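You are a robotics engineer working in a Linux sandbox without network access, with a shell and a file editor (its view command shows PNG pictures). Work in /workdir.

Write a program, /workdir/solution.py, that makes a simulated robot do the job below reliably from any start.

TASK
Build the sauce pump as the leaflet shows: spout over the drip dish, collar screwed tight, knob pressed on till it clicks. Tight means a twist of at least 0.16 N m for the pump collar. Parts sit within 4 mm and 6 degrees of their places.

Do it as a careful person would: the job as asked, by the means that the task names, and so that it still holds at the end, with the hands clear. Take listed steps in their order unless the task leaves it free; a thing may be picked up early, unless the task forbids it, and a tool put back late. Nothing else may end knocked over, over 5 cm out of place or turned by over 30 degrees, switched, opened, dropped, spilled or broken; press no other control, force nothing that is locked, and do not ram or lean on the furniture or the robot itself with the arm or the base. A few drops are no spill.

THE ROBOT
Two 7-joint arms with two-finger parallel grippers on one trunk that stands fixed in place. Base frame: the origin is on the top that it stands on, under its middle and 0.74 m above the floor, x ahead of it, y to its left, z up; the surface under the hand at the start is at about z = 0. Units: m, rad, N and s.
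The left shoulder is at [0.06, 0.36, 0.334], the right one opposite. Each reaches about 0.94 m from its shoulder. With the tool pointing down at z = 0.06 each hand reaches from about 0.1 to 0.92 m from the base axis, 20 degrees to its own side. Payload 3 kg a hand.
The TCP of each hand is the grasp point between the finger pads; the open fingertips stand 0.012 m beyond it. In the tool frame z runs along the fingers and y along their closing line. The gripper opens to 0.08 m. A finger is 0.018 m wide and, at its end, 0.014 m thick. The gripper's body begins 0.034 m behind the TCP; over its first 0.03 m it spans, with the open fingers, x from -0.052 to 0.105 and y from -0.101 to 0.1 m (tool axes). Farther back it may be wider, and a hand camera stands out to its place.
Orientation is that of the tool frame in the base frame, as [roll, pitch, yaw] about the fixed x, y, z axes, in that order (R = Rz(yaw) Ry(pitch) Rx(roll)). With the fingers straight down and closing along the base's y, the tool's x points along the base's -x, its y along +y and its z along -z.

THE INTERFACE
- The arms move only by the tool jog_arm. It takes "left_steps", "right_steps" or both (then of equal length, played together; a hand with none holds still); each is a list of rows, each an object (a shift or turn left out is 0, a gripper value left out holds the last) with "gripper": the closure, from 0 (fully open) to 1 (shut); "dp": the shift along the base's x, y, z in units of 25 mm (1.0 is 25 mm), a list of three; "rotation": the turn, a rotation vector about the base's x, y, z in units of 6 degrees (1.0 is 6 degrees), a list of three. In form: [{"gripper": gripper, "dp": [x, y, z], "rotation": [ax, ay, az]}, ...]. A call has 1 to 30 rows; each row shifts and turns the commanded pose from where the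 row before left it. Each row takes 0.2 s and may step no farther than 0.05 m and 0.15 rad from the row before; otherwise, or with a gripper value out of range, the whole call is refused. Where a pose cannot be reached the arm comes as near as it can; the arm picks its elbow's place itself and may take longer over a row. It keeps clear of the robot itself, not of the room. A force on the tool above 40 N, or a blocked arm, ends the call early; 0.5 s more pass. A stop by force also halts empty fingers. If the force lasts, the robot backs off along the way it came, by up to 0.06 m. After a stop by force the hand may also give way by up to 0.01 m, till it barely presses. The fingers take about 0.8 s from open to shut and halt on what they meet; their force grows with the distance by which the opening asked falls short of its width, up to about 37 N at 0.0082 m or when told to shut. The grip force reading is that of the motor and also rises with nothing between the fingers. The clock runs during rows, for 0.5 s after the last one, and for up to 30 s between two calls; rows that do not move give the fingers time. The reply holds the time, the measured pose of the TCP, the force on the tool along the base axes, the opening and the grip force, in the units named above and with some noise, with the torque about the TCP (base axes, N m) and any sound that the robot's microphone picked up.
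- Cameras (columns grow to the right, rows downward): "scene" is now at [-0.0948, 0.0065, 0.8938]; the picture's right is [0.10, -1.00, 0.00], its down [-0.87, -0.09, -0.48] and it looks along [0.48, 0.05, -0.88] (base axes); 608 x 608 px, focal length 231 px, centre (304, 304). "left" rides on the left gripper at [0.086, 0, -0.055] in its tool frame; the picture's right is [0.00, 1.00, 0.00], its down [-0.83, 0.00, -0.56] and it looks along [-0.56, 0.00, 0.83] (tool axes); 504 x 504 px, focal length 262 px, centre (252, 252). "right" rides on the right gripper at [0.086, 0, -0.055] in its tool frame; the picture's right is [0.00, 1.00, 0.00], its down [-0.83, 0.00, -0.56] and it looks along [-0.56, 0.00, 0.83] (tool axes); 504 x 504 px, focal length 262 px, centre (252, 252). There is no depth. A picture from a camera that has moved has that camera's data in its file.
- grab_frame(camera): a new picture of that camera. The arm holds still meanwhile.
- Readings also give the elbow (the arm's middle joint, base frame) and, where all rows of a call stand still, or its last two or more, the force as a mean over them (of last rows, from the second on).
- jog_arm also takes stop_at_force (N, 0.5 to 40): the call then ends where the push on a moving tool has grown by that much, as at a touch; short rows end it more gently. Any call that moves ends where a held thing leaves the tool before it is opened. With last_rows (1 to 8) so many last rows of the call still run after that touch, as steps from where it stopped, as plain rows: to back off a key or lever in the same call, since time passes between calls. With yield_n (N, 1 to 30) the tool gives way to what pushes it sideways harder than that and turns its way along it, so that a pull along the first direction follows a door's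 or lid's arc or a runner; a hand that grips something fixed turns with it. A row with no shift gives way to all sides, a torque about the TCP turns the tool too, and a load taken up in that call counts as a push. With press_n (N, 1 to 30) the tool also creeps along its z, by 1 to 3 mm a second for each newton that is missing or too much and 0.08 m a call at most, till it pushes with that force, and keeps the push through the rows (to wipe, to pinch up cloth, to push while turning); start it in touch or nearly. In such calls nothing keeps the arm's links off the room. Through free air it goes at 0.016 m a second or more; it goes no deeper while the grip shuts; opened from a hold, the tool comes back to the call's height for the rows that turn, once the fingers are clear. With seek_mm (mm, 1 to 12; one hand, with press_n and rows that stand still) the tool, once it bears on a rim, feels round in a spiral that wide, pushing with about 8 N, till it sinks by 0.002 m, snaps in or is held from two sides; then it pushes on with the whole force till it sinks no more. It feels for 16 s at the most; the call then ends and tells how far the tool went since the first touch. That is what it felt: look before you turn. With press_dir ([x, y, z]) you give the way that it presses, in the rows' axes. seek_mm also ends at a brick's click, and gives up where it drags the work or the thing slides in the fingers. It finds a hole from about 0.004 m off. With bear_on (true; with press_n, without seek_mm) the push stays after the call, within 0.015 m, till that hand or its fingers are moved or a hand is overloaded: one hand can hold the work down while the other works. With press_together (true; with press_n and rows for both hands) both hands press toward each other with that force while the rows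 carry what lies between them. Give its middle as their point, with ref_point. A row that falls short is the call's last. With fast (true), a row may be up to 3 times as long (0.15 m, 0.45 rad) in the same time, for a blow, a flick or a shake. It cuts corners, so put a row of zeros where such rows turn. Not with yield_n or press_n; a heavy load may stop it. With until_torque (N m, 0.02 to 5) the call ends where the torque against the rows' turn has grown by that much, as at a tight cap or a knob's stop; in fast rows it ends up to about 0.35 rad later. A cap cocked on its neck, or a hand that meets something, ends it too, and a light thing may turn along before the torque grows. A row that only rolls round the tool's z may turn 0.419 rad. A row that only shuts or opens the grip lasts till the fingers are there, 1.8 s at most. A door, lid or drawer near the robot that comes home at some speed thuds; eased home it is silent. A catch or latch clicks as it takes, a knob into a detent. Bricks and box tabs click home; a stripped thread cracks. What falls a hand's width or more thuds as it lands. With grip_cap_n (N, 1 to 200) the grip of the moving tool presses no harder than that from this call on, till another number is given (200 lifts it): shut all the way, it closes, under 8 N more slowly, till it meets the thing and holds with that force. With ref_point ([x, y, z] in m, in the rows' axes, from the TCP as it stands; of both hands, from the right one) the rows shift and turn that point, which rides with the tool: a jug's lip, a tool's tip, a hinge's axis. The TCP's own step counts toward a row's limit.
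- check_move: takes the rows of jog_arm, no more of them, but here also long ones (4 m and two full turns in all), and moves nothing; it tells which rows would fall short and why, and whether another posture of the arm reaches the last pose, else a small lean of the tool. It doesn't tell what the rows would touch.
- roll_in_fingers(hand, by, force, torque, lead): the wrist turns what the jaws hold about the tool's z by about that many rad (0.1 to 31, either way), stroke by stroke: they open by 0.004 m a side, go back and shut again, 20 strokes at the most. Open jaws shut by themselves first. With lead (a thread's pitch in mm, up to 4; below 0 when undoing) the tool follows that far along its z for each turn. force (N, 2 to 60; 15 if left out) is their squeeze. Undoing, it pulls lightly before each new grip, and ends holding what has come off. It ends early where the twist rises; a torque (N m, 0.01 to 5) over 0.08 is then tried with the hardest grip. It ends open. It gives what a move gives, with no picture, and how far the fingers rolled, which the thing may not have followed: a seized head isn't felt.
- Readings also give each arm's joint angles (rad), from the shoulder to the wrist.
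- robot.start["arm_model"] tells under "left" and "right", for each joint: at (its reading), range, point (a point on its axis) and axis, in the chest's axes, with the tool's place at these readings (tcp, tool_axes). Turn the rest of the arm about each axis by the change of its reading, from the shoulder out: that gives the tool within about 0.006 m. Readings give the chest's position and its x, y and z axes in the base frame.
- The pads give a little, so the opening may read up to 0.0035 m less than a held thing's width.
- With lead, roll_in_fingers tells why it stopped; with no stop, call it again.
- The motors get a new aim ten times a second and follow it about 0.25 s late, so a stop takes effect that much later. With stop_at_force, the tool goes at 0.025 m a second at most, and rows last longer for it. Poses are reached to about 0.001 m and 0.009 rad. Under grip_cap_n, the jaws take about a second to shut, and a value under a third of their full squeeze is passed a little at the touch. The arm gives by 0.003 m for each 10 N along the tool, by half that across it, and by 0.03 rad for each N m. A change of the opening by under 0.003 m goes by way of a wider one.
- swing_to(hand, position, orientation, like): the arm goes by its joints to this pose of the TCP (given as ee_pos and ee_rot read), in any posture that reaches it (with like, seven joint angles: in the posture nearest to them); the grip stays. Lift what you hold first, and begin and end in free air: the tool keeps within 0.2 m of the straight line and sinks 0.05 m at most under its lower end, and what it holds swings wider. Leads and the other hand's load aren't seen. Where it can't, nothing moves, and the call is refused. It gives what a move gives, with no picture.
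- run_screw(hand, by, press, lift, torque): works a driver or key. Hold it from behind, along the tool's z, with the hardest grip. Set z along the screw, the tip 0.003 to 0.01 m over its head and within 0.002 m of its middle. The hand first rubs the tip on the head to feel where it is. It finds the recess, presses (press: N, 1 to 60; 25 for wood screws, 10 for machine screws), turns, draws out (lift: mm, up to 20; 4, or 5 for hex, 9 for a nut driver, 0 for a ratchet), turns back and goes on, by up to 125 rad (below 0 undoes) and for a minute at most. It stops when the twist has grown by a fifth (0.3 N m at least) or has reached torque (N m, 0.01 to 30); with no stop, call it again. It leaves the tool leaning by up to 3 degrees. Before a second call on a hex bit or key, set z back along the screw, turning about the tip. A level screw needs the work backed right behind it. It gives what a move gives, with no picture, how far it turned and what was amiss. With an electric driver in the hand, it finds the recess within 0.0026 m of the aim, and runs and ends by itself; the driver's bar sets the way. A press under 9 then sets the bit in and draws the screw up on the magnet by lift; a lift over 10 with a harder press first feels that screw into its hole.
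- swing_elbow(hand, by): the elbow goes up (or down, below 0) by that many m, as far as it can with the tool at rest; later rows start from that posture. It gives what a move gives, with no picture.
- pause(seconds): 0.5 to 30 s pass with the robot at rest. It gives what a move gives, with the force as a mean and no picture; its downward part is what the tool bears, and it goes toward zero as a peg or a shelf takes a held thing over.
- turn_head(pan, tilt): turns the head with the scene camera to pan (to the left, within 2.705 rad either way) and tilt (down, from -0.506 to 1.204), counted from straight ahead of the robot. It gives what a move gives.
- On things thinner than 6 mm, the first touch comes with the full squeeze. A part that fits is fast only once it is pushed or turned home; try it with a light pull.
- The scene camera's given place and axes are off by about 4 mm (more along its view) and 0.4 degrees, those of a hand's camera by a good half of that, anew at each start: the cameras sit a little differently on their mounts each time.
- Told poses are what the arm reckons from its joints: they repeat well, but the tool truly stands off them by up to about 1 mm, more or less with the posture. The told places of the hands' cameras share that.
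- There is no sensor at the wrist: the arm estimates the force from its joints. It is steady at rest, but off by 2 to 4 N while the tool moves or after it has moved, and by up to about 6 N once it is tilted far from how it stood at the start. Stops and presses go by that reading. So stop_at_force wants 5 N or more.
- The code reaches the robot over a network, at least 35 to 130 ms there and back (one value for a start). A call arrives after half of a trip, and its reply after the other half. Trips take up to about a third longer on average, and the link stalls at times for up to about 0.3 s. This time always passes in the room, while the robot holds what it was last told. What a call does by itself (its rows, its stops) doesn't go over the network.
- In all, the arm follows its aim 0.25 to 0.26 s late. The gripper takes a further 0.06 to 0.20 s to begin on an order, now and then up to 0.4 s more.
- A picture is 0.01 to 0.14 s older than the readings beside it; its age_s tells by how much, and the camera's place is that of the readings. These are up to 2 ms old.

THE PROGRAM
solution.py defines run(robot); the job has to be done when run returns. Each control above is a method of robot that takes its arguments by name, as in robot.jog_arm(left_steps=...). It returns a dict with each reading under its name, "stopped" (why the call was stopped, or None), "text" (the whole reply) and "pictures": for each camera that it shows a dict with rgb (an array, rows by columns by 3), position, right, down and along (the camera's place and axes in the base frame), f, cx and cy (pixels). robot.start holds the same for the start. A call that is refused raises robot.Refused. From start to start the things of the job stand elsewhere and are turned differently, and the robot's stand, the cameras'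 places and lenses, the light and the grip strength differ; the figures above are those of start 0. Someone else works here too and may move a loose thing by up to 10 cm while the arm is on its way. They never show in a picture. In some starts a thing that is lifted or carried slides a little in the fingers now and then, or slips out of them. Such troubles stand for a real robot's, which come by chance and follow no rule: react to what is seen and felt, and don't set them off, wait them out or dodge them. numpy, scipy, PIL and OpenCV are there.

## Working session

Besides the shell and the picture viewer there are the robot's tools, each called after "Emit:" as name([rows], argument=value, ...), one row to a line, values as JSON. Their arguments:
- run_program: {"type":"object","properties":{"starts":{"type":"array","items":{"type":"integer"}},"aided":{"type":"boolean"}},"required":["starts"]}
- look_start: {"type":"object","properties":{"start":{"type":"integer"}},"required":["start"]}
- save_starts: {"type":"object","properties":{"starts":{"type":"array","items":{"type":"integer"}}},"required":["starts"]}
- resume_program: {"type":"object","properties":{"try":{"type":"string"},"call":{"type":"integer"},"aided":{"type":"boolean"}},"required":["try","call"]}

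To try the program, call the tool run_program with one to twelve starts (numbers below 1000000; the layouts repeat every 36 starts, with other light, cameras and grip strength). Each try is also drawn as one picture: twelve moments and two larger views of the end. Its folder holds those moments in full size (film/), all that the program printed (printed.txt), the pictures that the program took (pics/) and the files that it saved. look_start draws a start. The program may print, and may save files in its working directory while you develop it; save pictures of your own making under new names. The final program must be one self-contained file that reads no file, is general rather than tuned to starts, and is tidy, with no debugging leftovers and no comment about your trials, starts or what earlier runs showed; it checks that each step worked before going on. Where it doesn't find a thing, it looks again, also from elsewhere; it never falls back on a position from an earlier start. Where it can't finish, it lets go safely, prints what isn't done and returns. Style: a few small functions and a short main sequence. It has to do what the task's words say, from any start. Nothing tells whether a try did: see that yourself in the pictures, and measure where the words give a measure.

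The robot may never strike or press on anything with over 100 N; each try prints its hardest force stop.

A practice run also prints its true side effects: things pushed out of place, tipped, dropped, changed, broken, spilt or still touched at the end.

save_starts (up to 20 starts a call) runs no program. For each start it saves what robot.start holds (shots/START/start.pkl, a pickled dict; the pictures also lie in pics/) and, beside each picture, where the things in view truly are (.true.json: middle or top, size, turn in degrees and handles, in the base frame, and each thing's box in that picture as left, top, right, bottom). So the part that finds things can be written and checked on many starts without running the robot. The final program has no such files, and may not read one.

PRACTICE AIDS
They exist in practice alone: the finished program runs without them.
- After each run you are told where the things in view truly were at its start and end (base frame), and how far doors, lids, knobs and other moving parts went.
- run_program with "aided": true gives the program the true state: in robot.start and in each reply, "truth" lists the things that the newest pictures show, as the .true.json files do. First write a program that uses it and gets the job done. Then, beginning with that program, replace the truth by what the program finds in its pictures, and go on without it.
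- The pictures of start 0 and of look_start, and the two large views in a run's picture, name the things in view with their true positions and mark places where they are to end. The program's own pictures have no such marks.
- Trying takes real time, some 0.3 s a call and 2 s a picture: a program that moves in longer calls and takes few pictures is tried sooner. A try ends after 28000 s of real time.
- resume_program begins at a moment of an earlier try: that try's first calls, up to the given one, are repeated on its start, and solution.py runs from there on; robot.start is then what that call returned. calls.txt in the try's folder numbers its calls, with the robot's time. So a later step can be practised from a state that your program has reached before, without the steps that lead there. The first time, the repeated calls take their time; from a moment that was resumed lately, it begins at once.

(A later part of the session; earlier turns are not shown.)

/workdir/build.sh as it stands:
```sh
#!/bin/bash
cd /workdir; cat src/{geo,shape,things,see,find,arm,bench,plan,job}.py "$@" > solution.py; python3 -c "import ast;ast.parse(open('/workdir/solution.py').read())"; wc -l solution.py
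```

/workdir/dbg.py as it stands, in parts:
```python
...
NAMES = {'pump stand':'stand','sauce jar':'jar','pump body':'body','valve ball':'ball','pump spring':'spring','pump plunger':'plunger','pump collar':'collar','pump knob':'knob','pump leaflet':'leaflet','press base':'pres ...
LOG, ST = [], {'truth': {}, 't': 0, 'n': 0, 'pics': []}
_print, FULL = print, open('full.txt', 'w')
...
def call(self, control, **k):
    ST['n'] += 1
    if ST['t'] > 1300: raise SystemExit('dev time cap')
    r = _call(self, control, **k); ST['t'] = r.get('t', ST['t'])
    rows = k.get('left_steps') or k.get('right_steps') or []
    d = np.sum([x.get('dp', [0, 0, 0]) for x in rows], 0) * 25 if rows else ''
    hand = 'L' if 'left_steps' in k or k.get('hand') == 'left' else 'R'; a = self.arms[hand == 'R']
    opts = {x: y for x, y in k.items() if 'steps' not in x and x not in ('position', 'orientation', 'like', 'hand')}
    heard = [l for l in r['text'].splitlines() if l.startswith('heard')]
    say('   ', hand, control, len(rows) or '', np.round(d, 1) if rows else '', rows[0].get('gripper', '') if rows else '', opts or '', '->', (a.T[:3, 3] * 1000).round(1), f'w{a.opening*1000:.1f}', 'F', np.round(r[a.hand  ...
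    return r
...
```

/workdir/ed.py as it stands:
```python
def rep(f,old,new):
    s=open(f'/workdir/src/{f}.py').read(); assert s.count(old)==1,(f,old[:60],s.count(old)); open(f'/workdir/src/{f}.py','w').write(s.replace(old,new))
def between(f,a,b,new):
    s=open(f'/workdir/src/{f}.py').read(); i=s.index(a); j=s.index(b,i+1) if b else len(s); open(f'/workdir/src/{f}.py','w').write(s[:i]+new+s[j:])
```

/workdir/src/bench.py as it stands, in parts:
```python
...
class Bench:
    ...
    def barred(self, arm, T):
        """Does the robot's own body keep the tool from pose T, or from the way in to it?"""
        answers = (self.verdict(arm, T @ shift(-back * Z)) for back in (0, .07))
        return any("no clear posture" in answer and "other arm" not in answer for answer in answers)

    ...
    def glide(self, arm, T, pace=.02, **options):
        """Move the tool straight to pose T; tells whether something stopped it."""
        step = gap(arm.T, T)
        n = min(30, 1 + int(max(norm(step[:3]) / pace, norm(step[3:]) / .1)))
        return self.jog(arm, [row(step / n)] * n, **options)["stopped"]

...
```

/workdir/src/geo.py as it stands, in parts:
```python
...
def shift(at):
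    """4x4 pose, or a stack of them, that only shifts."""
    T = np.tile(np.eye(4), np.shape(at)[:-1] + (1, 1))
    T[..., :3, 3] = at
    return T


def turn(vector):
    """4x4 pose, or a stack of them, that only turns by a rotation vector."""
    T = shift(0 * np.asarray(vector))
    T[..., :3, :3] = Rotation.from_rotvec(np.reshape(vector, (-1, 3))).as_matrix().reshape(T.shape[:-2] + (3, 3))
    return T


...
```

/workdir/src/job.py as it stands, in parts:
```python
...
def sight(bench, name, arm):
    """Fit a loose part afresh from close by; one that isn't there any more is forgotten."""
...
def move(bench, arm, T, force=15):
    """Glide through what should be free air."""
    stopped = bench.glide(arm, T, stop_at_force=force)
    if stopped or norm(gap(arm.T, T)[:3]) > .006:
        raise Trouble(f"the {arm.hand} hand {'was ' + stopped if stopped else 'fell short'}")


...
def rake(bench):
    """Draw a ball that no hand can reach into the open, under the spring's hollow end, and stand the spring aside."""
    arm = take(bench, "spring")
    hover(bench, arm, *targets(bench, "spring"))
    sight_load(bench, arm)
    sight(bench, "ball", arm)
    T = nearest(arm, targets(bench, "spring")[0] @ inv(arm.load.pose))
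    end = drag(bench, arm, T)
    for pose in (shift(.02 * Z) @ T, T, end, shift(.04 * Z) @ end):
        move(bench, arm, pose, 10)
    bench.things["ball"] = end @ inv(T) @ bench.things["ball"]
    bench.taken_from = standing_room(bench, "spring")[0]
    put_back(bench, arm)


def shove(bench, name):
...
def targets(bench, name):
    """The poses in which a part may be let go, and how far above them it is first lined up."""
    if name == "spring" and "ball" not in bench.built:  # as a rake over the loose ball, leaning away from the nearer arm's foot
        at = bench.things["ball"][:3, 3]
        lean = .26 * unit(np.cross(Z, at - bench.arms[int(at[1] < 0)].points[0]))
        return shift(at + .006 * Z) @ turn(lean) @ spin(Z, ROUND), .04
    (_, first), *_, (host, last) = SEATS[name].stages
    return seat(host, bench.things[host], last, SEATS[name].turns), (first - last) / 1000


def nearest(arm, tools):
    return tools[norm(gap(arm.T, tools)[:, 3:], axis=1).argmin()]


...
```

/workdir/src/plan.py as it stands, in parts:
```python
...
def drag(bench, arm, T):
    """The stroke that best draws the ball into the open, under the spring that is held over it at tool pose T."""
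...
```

```bash
cd /workdir; W=220 ./lg 044 143 80 156 | grep -v 'choose ball' | uniq -c | cut -c5- | grep -vE 'swing_to|search' | head -70; echo; W=220 ./lg 044 179 335 352 | grep -v 'choose ball' | uniq -c | cut -c5- | tail -30
```

```text
  1 [80 174.6] #19 s_built jar moved [0.9 0.3 -0.1] sup 0.68 | err [-0.5 -0.4 -0.4] tilt 1.1/0 yaw -4/86.0
  1 [80 174.6] #20 confirm body moved [0.7 -0.5 -0.] [-0. -0. -0.6] sup 0.68 | err [0.1 -0.4 -0.2] tilt 0.0/0 yaw -5/86.0
  1 [80 174.6] ===== install ball
  1 [80 174.6] Mishap: no hand can take hold of the ball.
  5 [80 174.6] barred left [-0.69 -0.07 -0.72]
  1 [80 174.6] barred left [-0.64 -0.19 -0.74]
  3 [80 174.6] barred left [-0.84 -0.13 -0.52]
  3 [80 174.6] barred left [-0.64 -0.19 -0.74]
  1 [80 174.6] barred left [-0.84 -0.13 -0.52]
  1 [80 174.6] barred right [-0.5 0.66 -0.56]
  1 [80 174.6] barred left [-0.84 -0.13 -0.52]
  2 [80 174.6] barred right [-0.5 0.66 -0.56]
  1 [80 174.6] choose spring 0.003 4.7s ('right', 'axis', array([-0.62, -0.38, -0.69]), 'open', 44, 'final', 2.19)
  1 [83 205.1] #21 sight spring moved [-1.3 -2.3 -0.1] [-1.3 0.6 -0.] sup 0.28 rat 0.23 | err [-1.8 -3.2 0.] tilt 4.4/0 yaw -180/113.0
  1 [84 207.2] R jog 1 [-9.4 -7.4 -10.7] {saf 15} -> [266.8 -332.8 112.7] w44.2 F [-1.5 1.4 1.2] 
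  1 [85 210.0] R jog 3 [-33.7 -21.3 -37.6] {saf 10} -> [233.6 -353.8 74.9] w44.2 F [-1.7 1.4 0.5] 
  1 [86 211.5] R jog 1  1.0 -> [233.1 -354.1 74.9] w24.8 F [-1.8 1. 0.9] 
  1 [87 211.5] #22 s_load spring moved [3.5 2. 3.7] [2.2 -5. 0.4] sup 0.05 | err [1.4 0.6 4.1] tilt 5.0/3 yaw -179/112.0
  1 [88 215.4] R jog 4 [0. 0. 60.] {saf 25} -> [233.8 -354.4 135.] w24.8 F [-1.6 -0.2 0.] 
  1 [89 215.4] #23 s_load spring moved [0.1 -0.3 -2.4] [0. 0.8 -0.] sup 0.08 | err [1.4 0.3 1.2] tilt 4.2/3 yaw -179/112.0
  1 [91 217.9] #24 s_load spring moved [0. 0.9 -1.3] [0.8 -1.2 -0.3] sup 0.11 | err [1.8 1.1 -0.5] tilt 13.6/17 yaw 165/95.0
  1 [92 217.9] #25 sight ball moved [0.6 -1.4 -0.] [0. 0. 0.] sup 0.13 rat 0.07 | err [0.7 0.8 -0.1] tilt 0.0/0 yaw -0/85.0
  1 [92 217.9] Mishap: the ball isn't where it was.
  1 [93 217.9] #26 s_load spring moved [0. 0.3 -0.1] [0.6 -0. -0.1] sup 0.17 | err [1.9 1.5 -0.5] tilt 13.8/17 yaw 165/95.0
  1 [97 226.8] #27 s_load spring moved [1.2 -0.5 2.6] [-0.1 -1. -0.] sup 0.09 | err [-2.2 0.4 2.3] tilt 1.0/4 yaw -60/-132.0
  1 [98 229.8] R jog 2 [23.6 -15.3 -12.7] {saf 15} -> [455.7 178.2 114.4] w24.6 F [0.9 -0.8 -0.1] 
  1 [99 234.3] R jog 18 [0.3 -0.4 -51.1] {saf 6} -> [455.9 178.5 67.5] w24.6 F [1.2 -0.4 1.1] STOP18 force 
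  1 [100 235.4] R jog 1  0.554 -> [455.9 178.4 67.4] w35.6 F [1.3 0.3 0.2] 
  1 [101 238.8] R jog 4 [-46.3 27.2 44.9] {saf 20} -> [409.7 205. 112.6] w35.6 F [1.4 -0.3 0.4] 
  1 [102 239.9] R jog 1  0.417 -> [409.5 205. 112.2] w46.6 F [1. -0.8 0.8] 
  1 [103 243.3] R jog 4 [-46.2 27.3 45.] {saf 20} -> [363.2 232.7 157.2] w46.6 F [0.1 -0.6 0.4] 
  1 [107 249.5] ridge pic 32 {ball 0.21, 'spring': 0.03}
  1 [109 253.1] L jog 1  0.0 -> [433.3 358.9 643.6] w79.8 F [-0.9 -1.2 0.] 
  1 [122 268.5] R jog 1  0.0 -> [431. -359.3 643.9] w79.7 F [0. -0.4 -0.1] 
  1 [136 285.8] choose spring 0.003 11.2s ('right', 'axis', array([0.65, -0.3 , -0.7]), 'open', 44, 'final', 2.09)
  1 [137 320.7] R jog 1  0.450 -> [431.9 -359.8 644.] w43.5 F [0.3 -0.4 -0.1] 
  1 [140 324.6] #28 sight spring moved [3.7 -0.5 0.6] [-1. -4.6 -0.1] sup 0.16 rat 0.12 | err [3.6 -0.1 0.3] tilt 5.7/0 yaw 158/-132.0
  1 [141 326.7] R jog 1 [8.7 -4.5 -13.2] {saf 15} -> [421.2 193.6 102.1] w43.5 F [0.6 -0.2 -0.9] 
  1 [142 329.5] R jog 3 [38.9 -16.7 -34.8] {saf 10} -> [460.7 176.6 67.9] w43.5 F [1.4 0.3 -0.6] 
  1 [143 330.7] R jog 1  1.0 -> [460.5 176.8 68.4] w24.5 F [1.3 0. 0.8] 
  1 [144 330.7] #29 s_load spring moved [-4.8 3.4 2.2] [4.5 5. 0.4] sup 0.09 | err [-0.3 1. 3.6] tilt 4.2/2 yaw 159/-131.0
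  1 [145 334.6] R jog 4 [0. 0. 60.] {saf 25} -> [460.5 176.3 128.2] w24.5 F [1. -0.7 -0.4] 
  1 [146 334.6] #30 s_load spring moved [0.2 -0.2 -0.4] [-0.5 -0.5 -0.] sup 0.09 | err [-0.3 0.6 2.6] tilt 3.8/2 yaw 158/-131.0
  1 [150 341.1] #31 s_load spring moved [-0.9 -0.1 -3.6] [-1. 1.1 0.3] sup 0.06 | err [-0.9 -1.2 -1.3] tilt 15.7/16 yaw 16/85.0
  1 [151 341.1] #32 sight ball moved [0.1 0.2 0.] [0. 0. 0.] sup 0.20 rat 0.13 | err [0.7 0.8 -0.1] tilt 0.0/0 yaw -1/85.0
  1 [151 341.1] verdict right [0.027 -0.107 0. -0. 0. 0.6] right hand would fall short: row 1 (row 1: the arm would meet the robot's body; short by 0.008 m and 0.0 rad; another posture of the arm reaches the l
  1 [151 341.1] verdict right [0.044 -0.045 0. -0. 0. 0.6] right hand would fall short: row 1 (row 1: the arm would meet the robot's body; short by 0.008 m and 0.0 rad; another posture of the arm reaches the l
  1 [151 341.1] verdict right [-0. -0.11 0. -0. 0. 0.6] right hand would fall short: row 1, 6, 7, 8, 9 (row 1: the arm would meet the robot's body; short by 0.008 m and 0.0 rad; no clear posture reaches the
  1 [151 341.1] verdict right [0.03 -0.053 0. -0. 0. 0.6] right hand would fall short: row 1 (row 1: the arm would meet the robot's body; short by 0.008 m and 0.0 rad; another posture of the arm reaches the l
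  1 [151 341.1] verdict right [0.055 -0.034 0. -0. 0. 0.6] right hand would fall short: row 1 (row 1: the arm would meet the robot's body; short by 0.008 m and 0.0 rad; another posture of the arm reaches the l
  1 [151 341.1] verdict right [0.063 -0.021 0. -0. 0. 0.6] right hand would fall short: row 1 (row 1: the arm would meet the robot's body; short by 0.008 m and 0.0 rad; another posture of the arm reaches the l
  1 [151 341.1] verdict right [0.068 -0.006 0. -0. 0. 0.6] right hand would fall short: row 1 (row 1: the arm would meet the robot's body; short by 0.008 m and 0.0 rad; another posture of the arm reaches the l
  1 [151 341.1] verdict right [0.036 -0.017 0. 0. 0. 0.] right hand would fall short: row 1 (row 1: the arm would meet the robot's body; short by 0.008 m and 0.0 rad; another posture of the arm reaches the l
  1 [151 341.1] verdict right [0.036 -0.008 0. -0. 0. 0.6] right hand would fall short: row 1 (row 1: the arm would meet the robot's body; short by 0.008 m and 0.0 rad; another posture of the arm reaches the l
  1 [151 341.1] verdict right [0.039 0.001 0. -0. 0. 0.6] right hand would fall short: row 1 (row 1: the arm would meet the robot's body; short by 0.008 m and 0.0 rad; another posture of the arm reaches the l
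  1 [151 341.1] verdict right [0.039 -0.009 0. 0. 0. 0.] right hand would fall short: row 1 (row 1: the arm would meet the robot's body; short by 0.008 m and 0.0 rad; another posture of the arm reaches the l
  1 [151 341.1] verdict right [0.015 -0.058 0. -0. 0. 0.6] right hand would fall short: row 1, 8, 9 (row 1: the arm would meet the robot's body; short by 0.008 m and 0.0 rad; no clear posture reaches the last 
  1 [151 341.1] verdict right [0.031 -0.015 0. -0. 0. 0.6] right hand would fall short: row 1 (row 1: the arm would meet the robot's body; short by 0.008 m and 0.0 rad; another posture of the arm reaches the l
  1 [151 341.1] verdict right [0.025 -0.021 0. -0. 0. 0.6] right hand would fall short: row 1 (row 1: the arm would meet the robot's body; short by 0.008 m and 0.0 rad; another posture of the arm reaches the l
  1 [151 341.1] verdict right [0. 0.12 0. 0. 0. 0.] right hand would fall short: row 1, 2, 3, 4, 5, 6, 7, 8, 9 (row 1: the arm would meet the robot's body; short by 0.008 m and 0.0 rad; another posture 
  1 [151 341.1] verdict right [0.017 -0.026 0. -0. 0. 0.6] right hand would fall short: row 1, 9 (row 1: the arm would meet the robot's body; short by 0.008 m and 0.0 rad; no clear posture reaches the last pos
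  1 [151 341.1] verdict right [0.009 -0.039 0. 0. 0. 0.] right hand would fall short: row 1 (row 1: the arm would meet the robot's body; short by 0.008 m and 0.0 rad; another posture of the arm reaches the l
  1 [151 341.1] verdict right [-0.005 0.112 0. -0. -0. -0.6] right hand would fall short: row 1, 5, 6, 7, 8, 9 (row 1: the arm would meet the robot's body; short by 0.008 m and 0.0 rad; no clear posture reaches 
  1 [151 341.1] verdict right [0. -0.04 0. 0. 0. 0.] right hand would fall short: row 1 (row 1: the arm would meet the robot's body; short by 0.008 m and 0.0 rad; another posture of the arm reaches the l
  1 [151 341.1] verdict right [-0.016 -0.068 0. 0. 0. 0.] right hand would fall short: row 1 (row 1: the arm would meet the robot's body; short by 0.008 m and 0.0 rad; another posture of the arm reaches the l
  1 [151 341.1] verdict right [0.009 -0.029 0. -0. 0. 0.6] right hand would fall short: row 1, 8, 9 (row 1: the arm would meet the robot's body; short by 0.008 m and 0.0 rad; no clear posture reaches the last 
  1 [151 341.1] verdict right [-0. -0.06 0. -0. 0. 0.6] right hand would fall short: row 1, 7, 8, 9 (row 1: the arm would meet the robot's body; short by 0.008 m and 0.0 rad; no clear posture reaches the la
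  1 [151 341.1] verdict right [-0.052 -0.108 0. 0. 0. 0.] right hand would fall short: row 1, 2, 3, 4, 5, 6, 7, 8, 9 (row 1: the arm would meet the robot's body; short by 0.008 m and 0.0 rad; no clear posture
  1 [151 341.1] verdict right [-0.009 -0.039 0. 0. 0. 0.] right hand would fall short: row 1 (row 1: the arm would meet the robot's body; short by 0.008 m and 0.0 rad; another posture of the arm reaches the l
  1 [151 341.1] verdict right [0. 0.07 0. 0. 0. 0.] right hand would fall short: row 1, 2, 3, 4, 5, 6, 7, 8, 9 (row 1: the arm would meet the robot's body; short by 0.008 m and 0.0 rad; another posture 

  1 [335 767.0] R jog 1  0.450 -> [433.4 -359.5 643.9] w43.6 F [-0.5 -1.5 -0.3] 
  1 [336 769.0] R swing_to -> [397.6 -202.9 213.8] w43.6 F [-1.2 -2.8 -2.] 
  1 [337 770.3] R swing_to -> [357.6 -154.6 123.7] w43.6 F [-1.6 -3.4 -1.3] 
  1 [338 770.3] #49 sight spring moved [0.8 3.9 0.] [-0.5 1.6 -0.1] sup 0.10 rat 0.07 | err [1.7 3.9 -0.] tilt 2.3/0 yaw 162/122.0
  1 [339 772.0] R jog 1 [-3.5 -5.6 -10.7] {saf 15} -> [353.5 -160.5 113.3] w43.6 F [-1.7 -3.3 -0.7] 
  1 [340 774.8] R jog 3 [-19.6 -34.9 -38.2] {saf 10} -> [333.6 -194.7 74.2] w43.6 F [-1.5 -1.9 -0.5] 
  1 [341 776.3] R jog 1  1.0 -> [333.7 -194.7 74.3] w24.8 F [-2.1 -2. -1.] 
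  1 [342 776.3] #50 s_load spring moved [-3.2 -3.5 6.7] [1.8 0.7 -0.] sup 0.11 | err [-0.2 0.9 6.3] tilt 1.5/1 yaw 162/122.0
  1 [343 779.9] R jog 4 [0. 0. 60.] {saf 25} -> [334. -194.5 134.9] w24.8 F [-2.3 -2.6 -1.9] 
  1 [344 779.9] #51 s_load spring moved [-1.1 -1.7 -2.5] [-0.6 0.5 0.] sup 0.10 | err [-1.6 -0.1 4.] tilt 2.1/1 yaw 162/126.0
  1 [345 781.9] R swing_to -> [238.7 -276.2 131.8] w24.8 F [-0.2 -4.7 -1.9] 
  1 [346 783.1] R swing_to -> [210.3 -390.7 104.4] w24.8 F [1.2 -3.3 -1.4] 
  1 [347 783.1] #52 s_load spring moved [2. 0.9 0.1] [1.2 -1.9 -0.4] sup 0.08 | err [1.4 2.4 4.2] tilt 13.2/11 yaw 104/69.0
  1 [348 783.1] #53 sight ball moved [0. -0. -0.] [0. 0. 0.] sup 0.24 rat 0.14 | err [2.8 -2.2 -0.1] tilt 0.0/0 yaw 0/85.0
  1 [348 783.1] verdict right [-0.001 -0.106 0. 0. 0. 0.6] every row is in reach
  1 [349 786.9] R jog 2 [-25.5 -3.9 -20.4] {saf 10} -> [185.4 -394.3 83.8] w24.8 F [1.4 -3.9 -2.4] 
  1 [350 788.6] R jog 1 [0. -0.7 -19.9] {saf 10} -> [184.8 -395.4 65.7] w24.8 F [0.2 -3. -0.5] STOP1 force 
  1 [350 788.6] Mishap: the right hand was STOP1 force.
  1 [351 788.6] #54 s_load spring moved [-0.6 0.7 -2.1] [1.4 -1.8 -0.5] sup 0.17 | err [1.2 3.3 2.7] tilt 14.0/14 yaw 104/70.0
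  1 [352 792.0] R swing_to -> [230.3 -203.9 220.9] w24.8 F [1.3 -3.7 -1.7] 
```

```bash
cd /workdir && rm -f v/a.png; S=2.2 python3 rl.py 044:143:24,25,32 044:179:52,53,54
```

```text
(no output)
```

View /workdir/v/a.png

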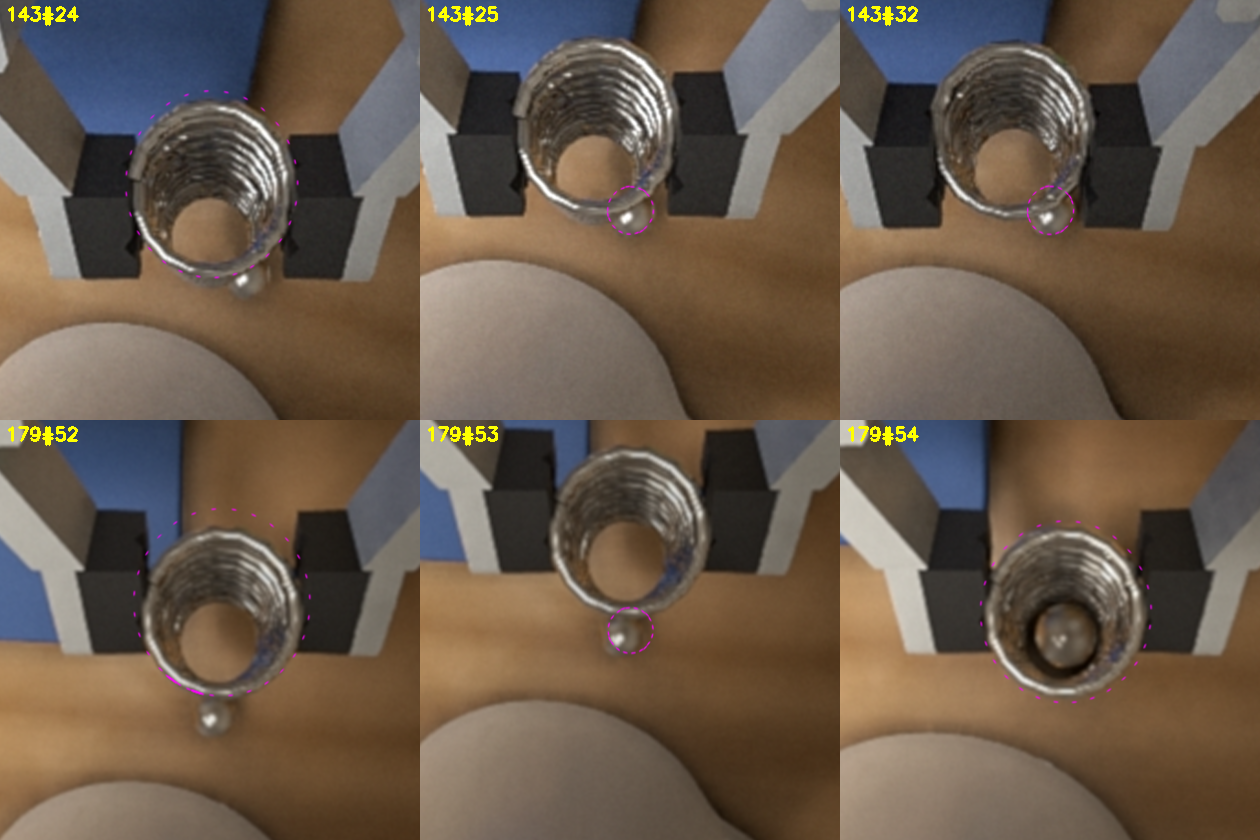

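```bash
cd /workdir && python3 - <<'EOF'
exec(open('ed.py').read())
between('job','''    sight(bench, "ball", arm)
''','    bench.taken_from = standing_room','''    T = nearest(arm, targets(bench, "spring")[0] @ inv(arm.load.pose))
    step = drag(bench, arm, T) @ inv(T)
    move(bench, arm, shift(.02 * Z) @ T)
    bench.glide(arm, shift(-.009 * Z) @ T, pace=.001, stop_at_force=5)
    low = shift(.002 * Z) @ arm.T
    for pose in (low, step @ low, shift(.04 * Z) @ step @ low):
        move(bench, arm, pose)
    bench.things["ball"] = step @ bench.things["ball"]
''')
rep('job','lean = .26 * unit','lean = .35 * unit')
rep('job','shift(at + .006 * Z) @ turn(lean)','shift(at + .007 * Z) @ turn(lean)')
rep('bench','for back in (0, .07))','for back in (-.005, .07))')
EOF
sed -n '/^def rake/,/^def shove/p' src/job.py; grep -n 'ST\[.t.\] > ' dbg.py; sed -i "s/if ST\['t'\] > 1300/if ST['t'] > CAP/; s/^LOG, ST = /CAP = 600\nLOG, ST = /" dbg.py; ./build.sh dbg.py
```

```text
def rake(bench):
    """Draw a ball that no hand can reach into the open, under the spring's hollow end, and stand the spring aside."""
    arm = take(bench, "spring")
    hover(bench, arm, *targets(bench, "spring"))
    sight_load(bench, arm)
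    T = nearest(arm, targets(bench, "spring")[0] @ inv(arm.load.pose))
    step = drag(bench, arm, T) @ inv(T)
    move(bench, arm, shift(.02 * Z) @ T)
    bench.glide(arm, shift(-.009 * Z) @ T, pace=.001, stop_at_force=5)
    low = shift(.002 * Z) @ arm.T
    for pose in (low, step @ low, shift(.04 * Z) @ step @ low):
        move(bench, arm, pose)
    bench.things["ball"] = step @ bench.things["ball"]
    bench.taken_from = standing_room(bench, "spring")[0]
    put_back(bench, arm)


def shove(bench, name):
19:    if ST['t'] > 1300: raise SystemExit('dev time cap')
1676 solution.py
```

Emit:
run_program(starts=[143,179], aided=true)

```text
start 143: the program ran to its end; ended at 603 s after 418 calls; force stops 0; side effects: none; picture: runs/045_start143/film.png
truly, at the start (base frame, m): pump stand middle [0.243, -0.008, 0.05], turned 86.0 degrees; sauce jar middle [0.272, 0.277, 0.066], turned 38.0 degrees; pump body middle [0.201, 0.119, 0.035], turned 94.0 degrees; pump spring middle [0.233, -0.354, 0.046], turned 113.0 degrees; pump plunger middle [0.207, -0.12, 0.052], turned 122.0 degrees; pump collar middle [0.081, -0.223, 0.009], turned 27.0 degrees; pump knob middle [0.321, -0.432, 0.015], turned -171.0 degrees; pump leaflet middle [0.533, -0.131, 0.133], turned -90.0 degrees; press base middle [0.382, -0.59, 0.051], turned -90.0 degrees
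truly, at the end (base frame, m): pump stand middle [0.243, -0.008, 0.05], turned 86.0 degrees; sauce jar middle [0.215, -0.006, 0.073], turned 86.0 degrees; pump body middle [0.236, -0.008, 0.097], turned 86.0 degrees; pump spring middle [0.223, -0.39, 0.018], turned 175.0 degrees; pump plunger middle [0.207, -0.12, 0.052], turned 122.0 degrees; pump collar middle [0.081, -0.223, 0.009], turned 27.0 degrees; pump knob middle [0.321, -0.432, 0.015], turned -171.0 degrees
[ 81  171.2] Mishap: no hand can take hold of the ball.
[ 86  226.8] Mishap: no hand can take hold of the spring.
[122  299.5] Mishap: the hand is blocked on its way to the spring.
[160  374.0] Mishap: the hand is blocked on its way to the spring.
[199  447.7] Mishap: the hand is blocked on its way to the spring.
[239  528.2] Mishap: the hand is blocked on its way to the spring.
[272  602.6] Traceback (most recent call last):
  File "solution.py", line 1667, in run
    try: _run(robot)
         ~~~~^^^^^^^
  File "solution.py", line 1585, in run
    while steps and persist(bench, *steps[0]):
                    ~~~~~~~^^^^^^^^^^^^^^^^^^
  File "solution.py", line 1662, in persist
    try: return _persist(bench, step, name)
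                ~~~~~~~~^^^^^^^^^^^^^^^^^^^
  File "solution.py", line 1567, in persist
    step(bench, name)
    ~~~~^^^^^^^^^^^^^
  File "solution.py", line 1503, in install
    arm = take(bench, name)
  File "solution.py", line 1362, in take
    arm = pick(bench, name)
  File "solution.py", line 1339, in pick
    arm, grasp = approach(bench, name)
                 ~~~~~~~~^^^^^^^^^^^^^
  File "solution.py", line 1315, in approach
    rake(bench) if name == "ball" else shove(bench, name)
    ~~~~^^^^^^^
  File "solution.py", line 1279, in rake
    arm = take(bench, "spring")
  File "solution.py", line 1362, in take
    arm = pick(bench, name)
  File "solution.py", line 1339, in pick
    arm, grasp = approach(bench, name)
                 ~~~~~~~~^^^^^^^^^^^^^
  File "solution.py", line 1323, in approach
    bench.travel(arm, posture)
    ~~~~~~~~~~~~^^^^^^^^^^^^^^
  File "solution.py", line 926, in travel
    self.swing(arm, a, b)
    ~~~~~~~~~~^^^^^^^^^^^
  File "solution.py", line 912, in swing
    reply = self.call("swing_to", hand=arm.hand, position=T[:3, 3].tolist(), like=b.tolist(),
                      orientation=Rotation.from_matrix(T[:3, :3]).as_euler("xyz").tolist())
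  File "solution.py", line 1610, in call
    if ST['t'] > CAP: raise SystemExit('dev time cap')
                      ^^^^^^^^^^^^^^^^^^^^^^^^^^^^^^^^
SystemExit: dev time cap

[272  602.6] END cpu 180 MB 701

start 179: the program ran to its end; ended at 627 s after 526 calls; force stops 0; side effects: none; picture: runs/045_start179/film.png
truly, at the start (base frame, m): pump stand middle [0.243, -0.008, 0.05], turned 86.0 degrees; sauce jar middle [0.272, 0.277, 0.066], turned 38.0 degrees; pump body middle [0.201, 0.119, 0.035], turned 94.0 degrees; pump spring middle [0.233, -0.354, 0.046], turned 113.0 degrees; pump plunger middle [0.207, -0.12, 0.052], turned 122.0 degrees; pump collar middle [0.081, -0.223, 0.009], turned 27.0 degrees; pump knob middle [0.321, -0.432, 0.015], turned -171.0 degrees; press base middle [0.382, -0.59, 0.051], turned -90.0 degrees; pump leaflet middle [0.533, -0.131, 0.133], turned -90.0 degrees; pump parts board middle [0.282, -0.27, 0.014], turned -90.0 degrees
truly, at the end (base frame, m): pump stand middle [0.243, -0.008, 0.05], turned 86.0 degrees; sauce jar middle [0.213, -0.006, 0.073], turned 87.0 degrees; pump body middle [0.235, -0.007, 0.097], turned 87.0 degrees; pump plunger middle [0.214, -0.006, 0.162], turned 136.0 degrees; pump collar middle [0.081, -0.223, 0.009], turned 27.0 degrees; pump knob middle [0.321, -0.432, 0.015], turned -171.0 degrees
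[ 40   89.5] Mishap: the jar has slipped out of the fingers.
[ 80  158.0] Mishap: no hand can take hold of the ball.
[ 83  183.2] Mishap: the spring isn't where it was.
[124  271.4] Mishap: the ball can't be drawn into the open.
[188  408.3] Mishap: no hand can take hold of the ball.
[298  595.7] Mishap: no hand can take hold of the collar.
[300  627.2] Traceback (most recent call last):
  File "solution.py", line 1667, in run
    try: _run(robot)
         ~~~~^^^^^^^
  File "solution.py", line 1585, in run
    while steps and persist(bench, *steps[0]):
                    ~~~~~~~^^^^^^^^^^^^^^^^^^
  File "solution.py", line 1662, in persist
    try: return _persist(bench, step, name)
                ~~~~~~~~^^^^^^^^^^^^^^^^^^^
  File "solution.py", line 1567, in persist
    step(bench, name)
    ~~~~^^^^^^^^^^^^^
  File "solution.py", line 1503, in install
    arm = take(bench, name)
  File "solution.py", line 1362, in take
    arm = pick(bench, name)
  File "solution.py", line 1339, in pick
    arm, grasp = approach(bench, name)
                 ~~~~~~~~^^^^^^^^^^^^^
  File "solution.py", line 1315, in approach
    rake(bench) if name == "ball" else shove(bench, name)
                                       ~~~~~^^^^^^^^^^^^^
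  File "solution.py", line 1298, in shove
    arm = reach(bench, paths, price)
  File "solution.py", line 1212, in reach
    bench.travel(arm, postures[cost.argmin()])
    ~~~~~~~~~~~~^^^^^^^^^^^^^^^^^^^^^^^^^^^^^^
  File "solution.py", line 926, in travel
    self.swing(arm, a, b)
    ~~~~~~~~~~^^^^^^^^^^^
  File "solution.py", line 912, in swing
    reply = self.call("swing_to", hand=arm.hand, position=T[:3, 3].tolist(), like=b.tolist(),
                      orientation=Rotation.from_matrix(T[:3, :3]).as_euler("xyz").tolist())
  File "solution.py", line 1610, in call
    if ST['t'] > CAP: raise SystemExit('dev time cap')
                      ^^^^^^^^^^^^^^^^^^^^^^^^^^^^^^^^
SystemExit: dev time cap

[300  627.2] END cpu 179 MB 717
```

```bash
cd /workdir && ls && wc -l src/*.py && cat dbg.py && cat lg
```

```text
P.json
bore.pkl
build.sh
cal.pkl
dbg.py
dev.py
dev2.py
diag.py
dims.py
e1.py
e1a.txt
e1b.txt
e2.py
e3.py
e4.py
e5.py
e5a.py
ed.py
ev1.py
ev2.py
ev_a.txt
ev_all.txt
ev_b.txt
evall.sh
evall.txt
exp.py
fits
fits_old
g125.pkl
hx.py
hx2.py
hx3.py
lg
lib0.py
meas.py
model7.py
models_p.py
mont.py
o1.txt
o10.txt
o19.pkl
o2.txt
o23.pkl
old
p1.py
p2.py
p3.py
p4.py
p5.py
p6.py
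p7.py
p8.py
pics
probe.pkl
probe_038.pkl
probe_meta.pkl
rf.py
rl.py
runs
shots
show.py
solution.py
src
src_before_fix
start0
t1.py
t10.py
t11.py
t12.py
t13.py
t14.py
t15.py
t16.py
t17.py
t18.py
t19.py
t2.py
t20.py
t21.py
t22.py
t23.py
t24.py
t25.py
t26.py
t27.py
t28.py
t3.py
t30.py
t31.py
t32.py
t33.py
t34.py
t35.py
t36.py
t37.py
t38.py
t39.py
t4.py
t40.py
t41.py
t42.py
t43.py
t44.py
t45.py
t46.py
t47.py
t48.py
t49.py
t5.py
t6.py
t7.py
t8.py
t9.py
tab.py
v
  107 src/arm.py
  159 src/bench.py
  254 src/find.py
   80 src/geo.py
  446 src/job.py
   37 src/kin0.py
  195 src/plan.py
  152 src/see.py
  140 src/shape.py
   57 src/things.py
 1627 total


# ================================================================ DEV ONLY
import pickle, time, traceback, sys, os
np.set_printoptions(precision=4, suppress=True, linewidth=160)
NAMES = {'pump stand':'stand','sauce jar':'jar','pump body':'body','valve ball':'ball','pump spring':'spring','pump plunger':'plunger','pump collar':'collar','pump knob':'knob','pump leaflet':'leaflet','press base':'press'}
CAP = 600
LOG, ST = [], {'truth': {}, 't': 0, 'n': 0, 'pics': []}
_print, FULL = print, open('full.txt', 'w')
def say(*a): _print(f"[{ST['n']:3d} {ST['t']:6.1f}]", *a, file=FULL, flush=True)
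def print(*a):
    if sys.exc_info()[0] not in (None, Trouble): say(traceback.format_exc())
    say(*a); _print(f"[{ST['n']:3d} {ST['t']:6.1f}]", *a, flush=True)
def _truth(r):
    if r.get('truth'):
        ST['truth'] = {NAMES.get(x['name'], x['name']): x for x in r['truth']}
_call = Bench.call
def call(self, control, **k):
    ST['n'] += 1
    if ST['t'] > CAP: raise SystemExit('dev time cap')
    r = _call(self, control, **k); ST['t'] = r.get('t', ST['t'])
    rows = k.get('left_steps') or k.get('right_steps') or []
    d = np.sum([x.get('dp', [0, 0, 0]) for x in rows], 0) * 25 if rows else ''
    hand = 'L' if 'left_steps' in k or k.get('hand') == 'left' else 'R'; a = self.arms[hand == 'R']
    opts = {x: y for x, y in k.items() if 'steps' not in x and x not in ('position', 'orientation', 'like', 'hand')}
    heard = [l for l in r['text'].splitlines() if l.startswith('heard')]
    say('   ', hand, control, len(rows) or '', np.round(d, 1) if rows else '', rows[0].get('gripper', '') if rows else '', opts or '', '->', (a.T[:3, 3] * 1000).round(1), f'w{a.opening*1000:.1f}', 'F', np.round(r[a.hand + '_ft_force'], 1), r['stopped'] or '', heard or '')
    return r
Bench.call = call
def look(self, arm):
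    ST['n'] += 1
    r = self.robot.grab_frame(camera=arm.hand); _truth(r); p = r['pictures'][arm.hand]
    view = View(p, arm); arm.bias = gap(arm.told, view.tool); o = self.other(arm); view.screens += [(o.shape(), o.T)] if o.load else []; view.idx = len(ST['pics'])
    ST['pics'].append(dict({k: v for k, v in p.items() if k != 'rgb'}, png=cv2.imencode('.png', p['rgb'])[1], hand=arm.hand, opening=arm.opening, truth=ST['truth'], told=arm.told, call=ST['n']))
    return view
Bench.look = look
def versus(name, T):
    x = ST['truth'].get(name)
    if not x or T is None: return ''
    c = carry(T, SHAPES[name].corners); mid = spot(T, SHAPES[name].middle)
    return f"| err {((mid - x['centre']) * 1000).round(1)} tilt {np.degrees(np.arccos(np.clip(T[2,2],-1,1))):.1f}/{x['tilt']} yaw {heading(T):.0f}/{x['yaw']}"
_refit = refit
def refit(name, T, views, things, tight, loose, axes=np.eye(4), hub=None):
    P = _refit(name, T, views, things, tight, loose, axes, hub); g = gap(T @ shift(SHAPES[name].middle), P @ shift(SHAPES[name].middle))
    LOG.append(dict(kind=traceback.extract_stack()[-2].name, name=name, T=T, P=P, views=[(v.idx, v.arm.mount, [(n, S) for (s, S) in v.screens[1:] for n in SHAPES if SHAPES[n] is s]) for v in views], things=dict(things), tight=tight, loose=loose, axes=axes, hub=hub))
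    say(f"#{len(LOG)-1}", LOG[-1]['kind'], name, 'moved', (g[:3] * 1000).round(1), np.degrees(g[3:]).round(1), f"sup {support(SHAPES[name], P, telling(name, views), placed(things, name)):.2f} " + (f"rat {rating(name, P, views, things):.2f}" if LOG[-1]['kind']=='sight' else ''), versus(name, P))
    return P
_search = search
def search(name, views, things):
    f = _search(name, views, things); say('search', name, len(f), f[0][:3, 3] if f else '', versus(name, f[0]) if f else ''); return f
_choose = choose
def choose(bench, name, margin):
    t0 = time.process_time(); p = _choose(bench, name, margin)
    say('choose', name, margin, f'{time.process_time()-t0:.1f}s', p and (p[0].hand, 'axis', p[1].tool[:3, 2].round(2), 'open', p[1].opening, 'final' if p[1].grip.final else 'PASS', round(float(p[1].cost), 2))); return p
_sb = sight_built
def sight_built(bench, name, views):
    P = _sb(bench, name, views); T = bench.things[name]
    LOG.append(dict(kind='sight_built', name=name, T=T, P=P, views=[(v.idx, v.arm.mount, [(n, S) for (s, S) in v.screens[1:] for n in SHAPES if SHAPES[n] is s]) for v in views], things=dict(bench.things)))
    say(f"#{len(LOG)-1}", 'sight_built', name, 'moved', (gap(T, P)[:3] * 1000).round(1), f"sup {support(SHAPES[name], P, views, placed(bench.things, name)):.2f}", versus(name, P)); return P
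_barred = Bench.barred
def barred(self, arm, T):
    r = _barred(self, arm, T)
    if r: say('barred', arm.hand, T[:3, 2].round(2))
    return r
Bench.barred = barred
_ridge = ridge
def ridge(view, T, *a):
    say('ridge', 'pic', view.idx, {n: round(float(_ridge(view, T, *v[:3])), 2) for n, v in IN_BORE.items()}); return _ridge(view, T, *a)
_persist = persist
def persist(bench, step, name):
    say('=====', step.__name__, name); ST['bench'] = bench
    try: return _persist(bench, step, name)
    finally: ST.setdefault('states', []).append((ST['n'], step.__name__, name, dict(bench.things), [a.mount for a in bench.arms]))
_run = run
def run(robot):
    _truth(robot.start)
    try: _run(robot)
    except BaseException: print(traceback.format_exc())
    finally:
        import resource; print('END cpu', round(time.process_time()), 'MB', resource.getrusage(0).ru_maxrss // 1000); pickle.dump((LOG, ST['pics'], ST.get('states')), open('log.pkl', 'wb'))
_verdict = Bench.verdict
def verdict(self, arm, *poses):
    r = _verdict(self, arm, *poses)
    if len(poses) > 1: say('verdict', arm.hand, gap(poses[0], poses[-1]).round(3), r[:150])
    return r
Bench.verdict = verdict
#!/bin/bash
# lg run start from to [grep]
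sed -e 's/stopped in row \([0-9]*\) ([a-z]* hand): the \([a-z]*\) .*\(now\|got\|one\)/STOP\1 \2/' -e "s/{'\([a-z_]*\)': /{\1 /" -e 's/stop_at_force/saf/; s/grip_cap_n/cap/; s/jog_arm/jog/; s/  */ /g; s/\[ /[/g; s/ \]/]/g; s/\(\.[0-9][0-9][0-9]\)[0-9]*/\1/g; s/\[0 0 0\]//; s/sight_/s_/' runs/*$1_start$2/full.txt | awk -v a=${3:-0} -v b=${4:-9999} '{ if ($0 ~ /^\[[0-9]+ /) n=substr($1,2)+0; if (n>=a && n<=b) print }' | grep -E "${5:-.}" | cut -c1-${W:-190}
```

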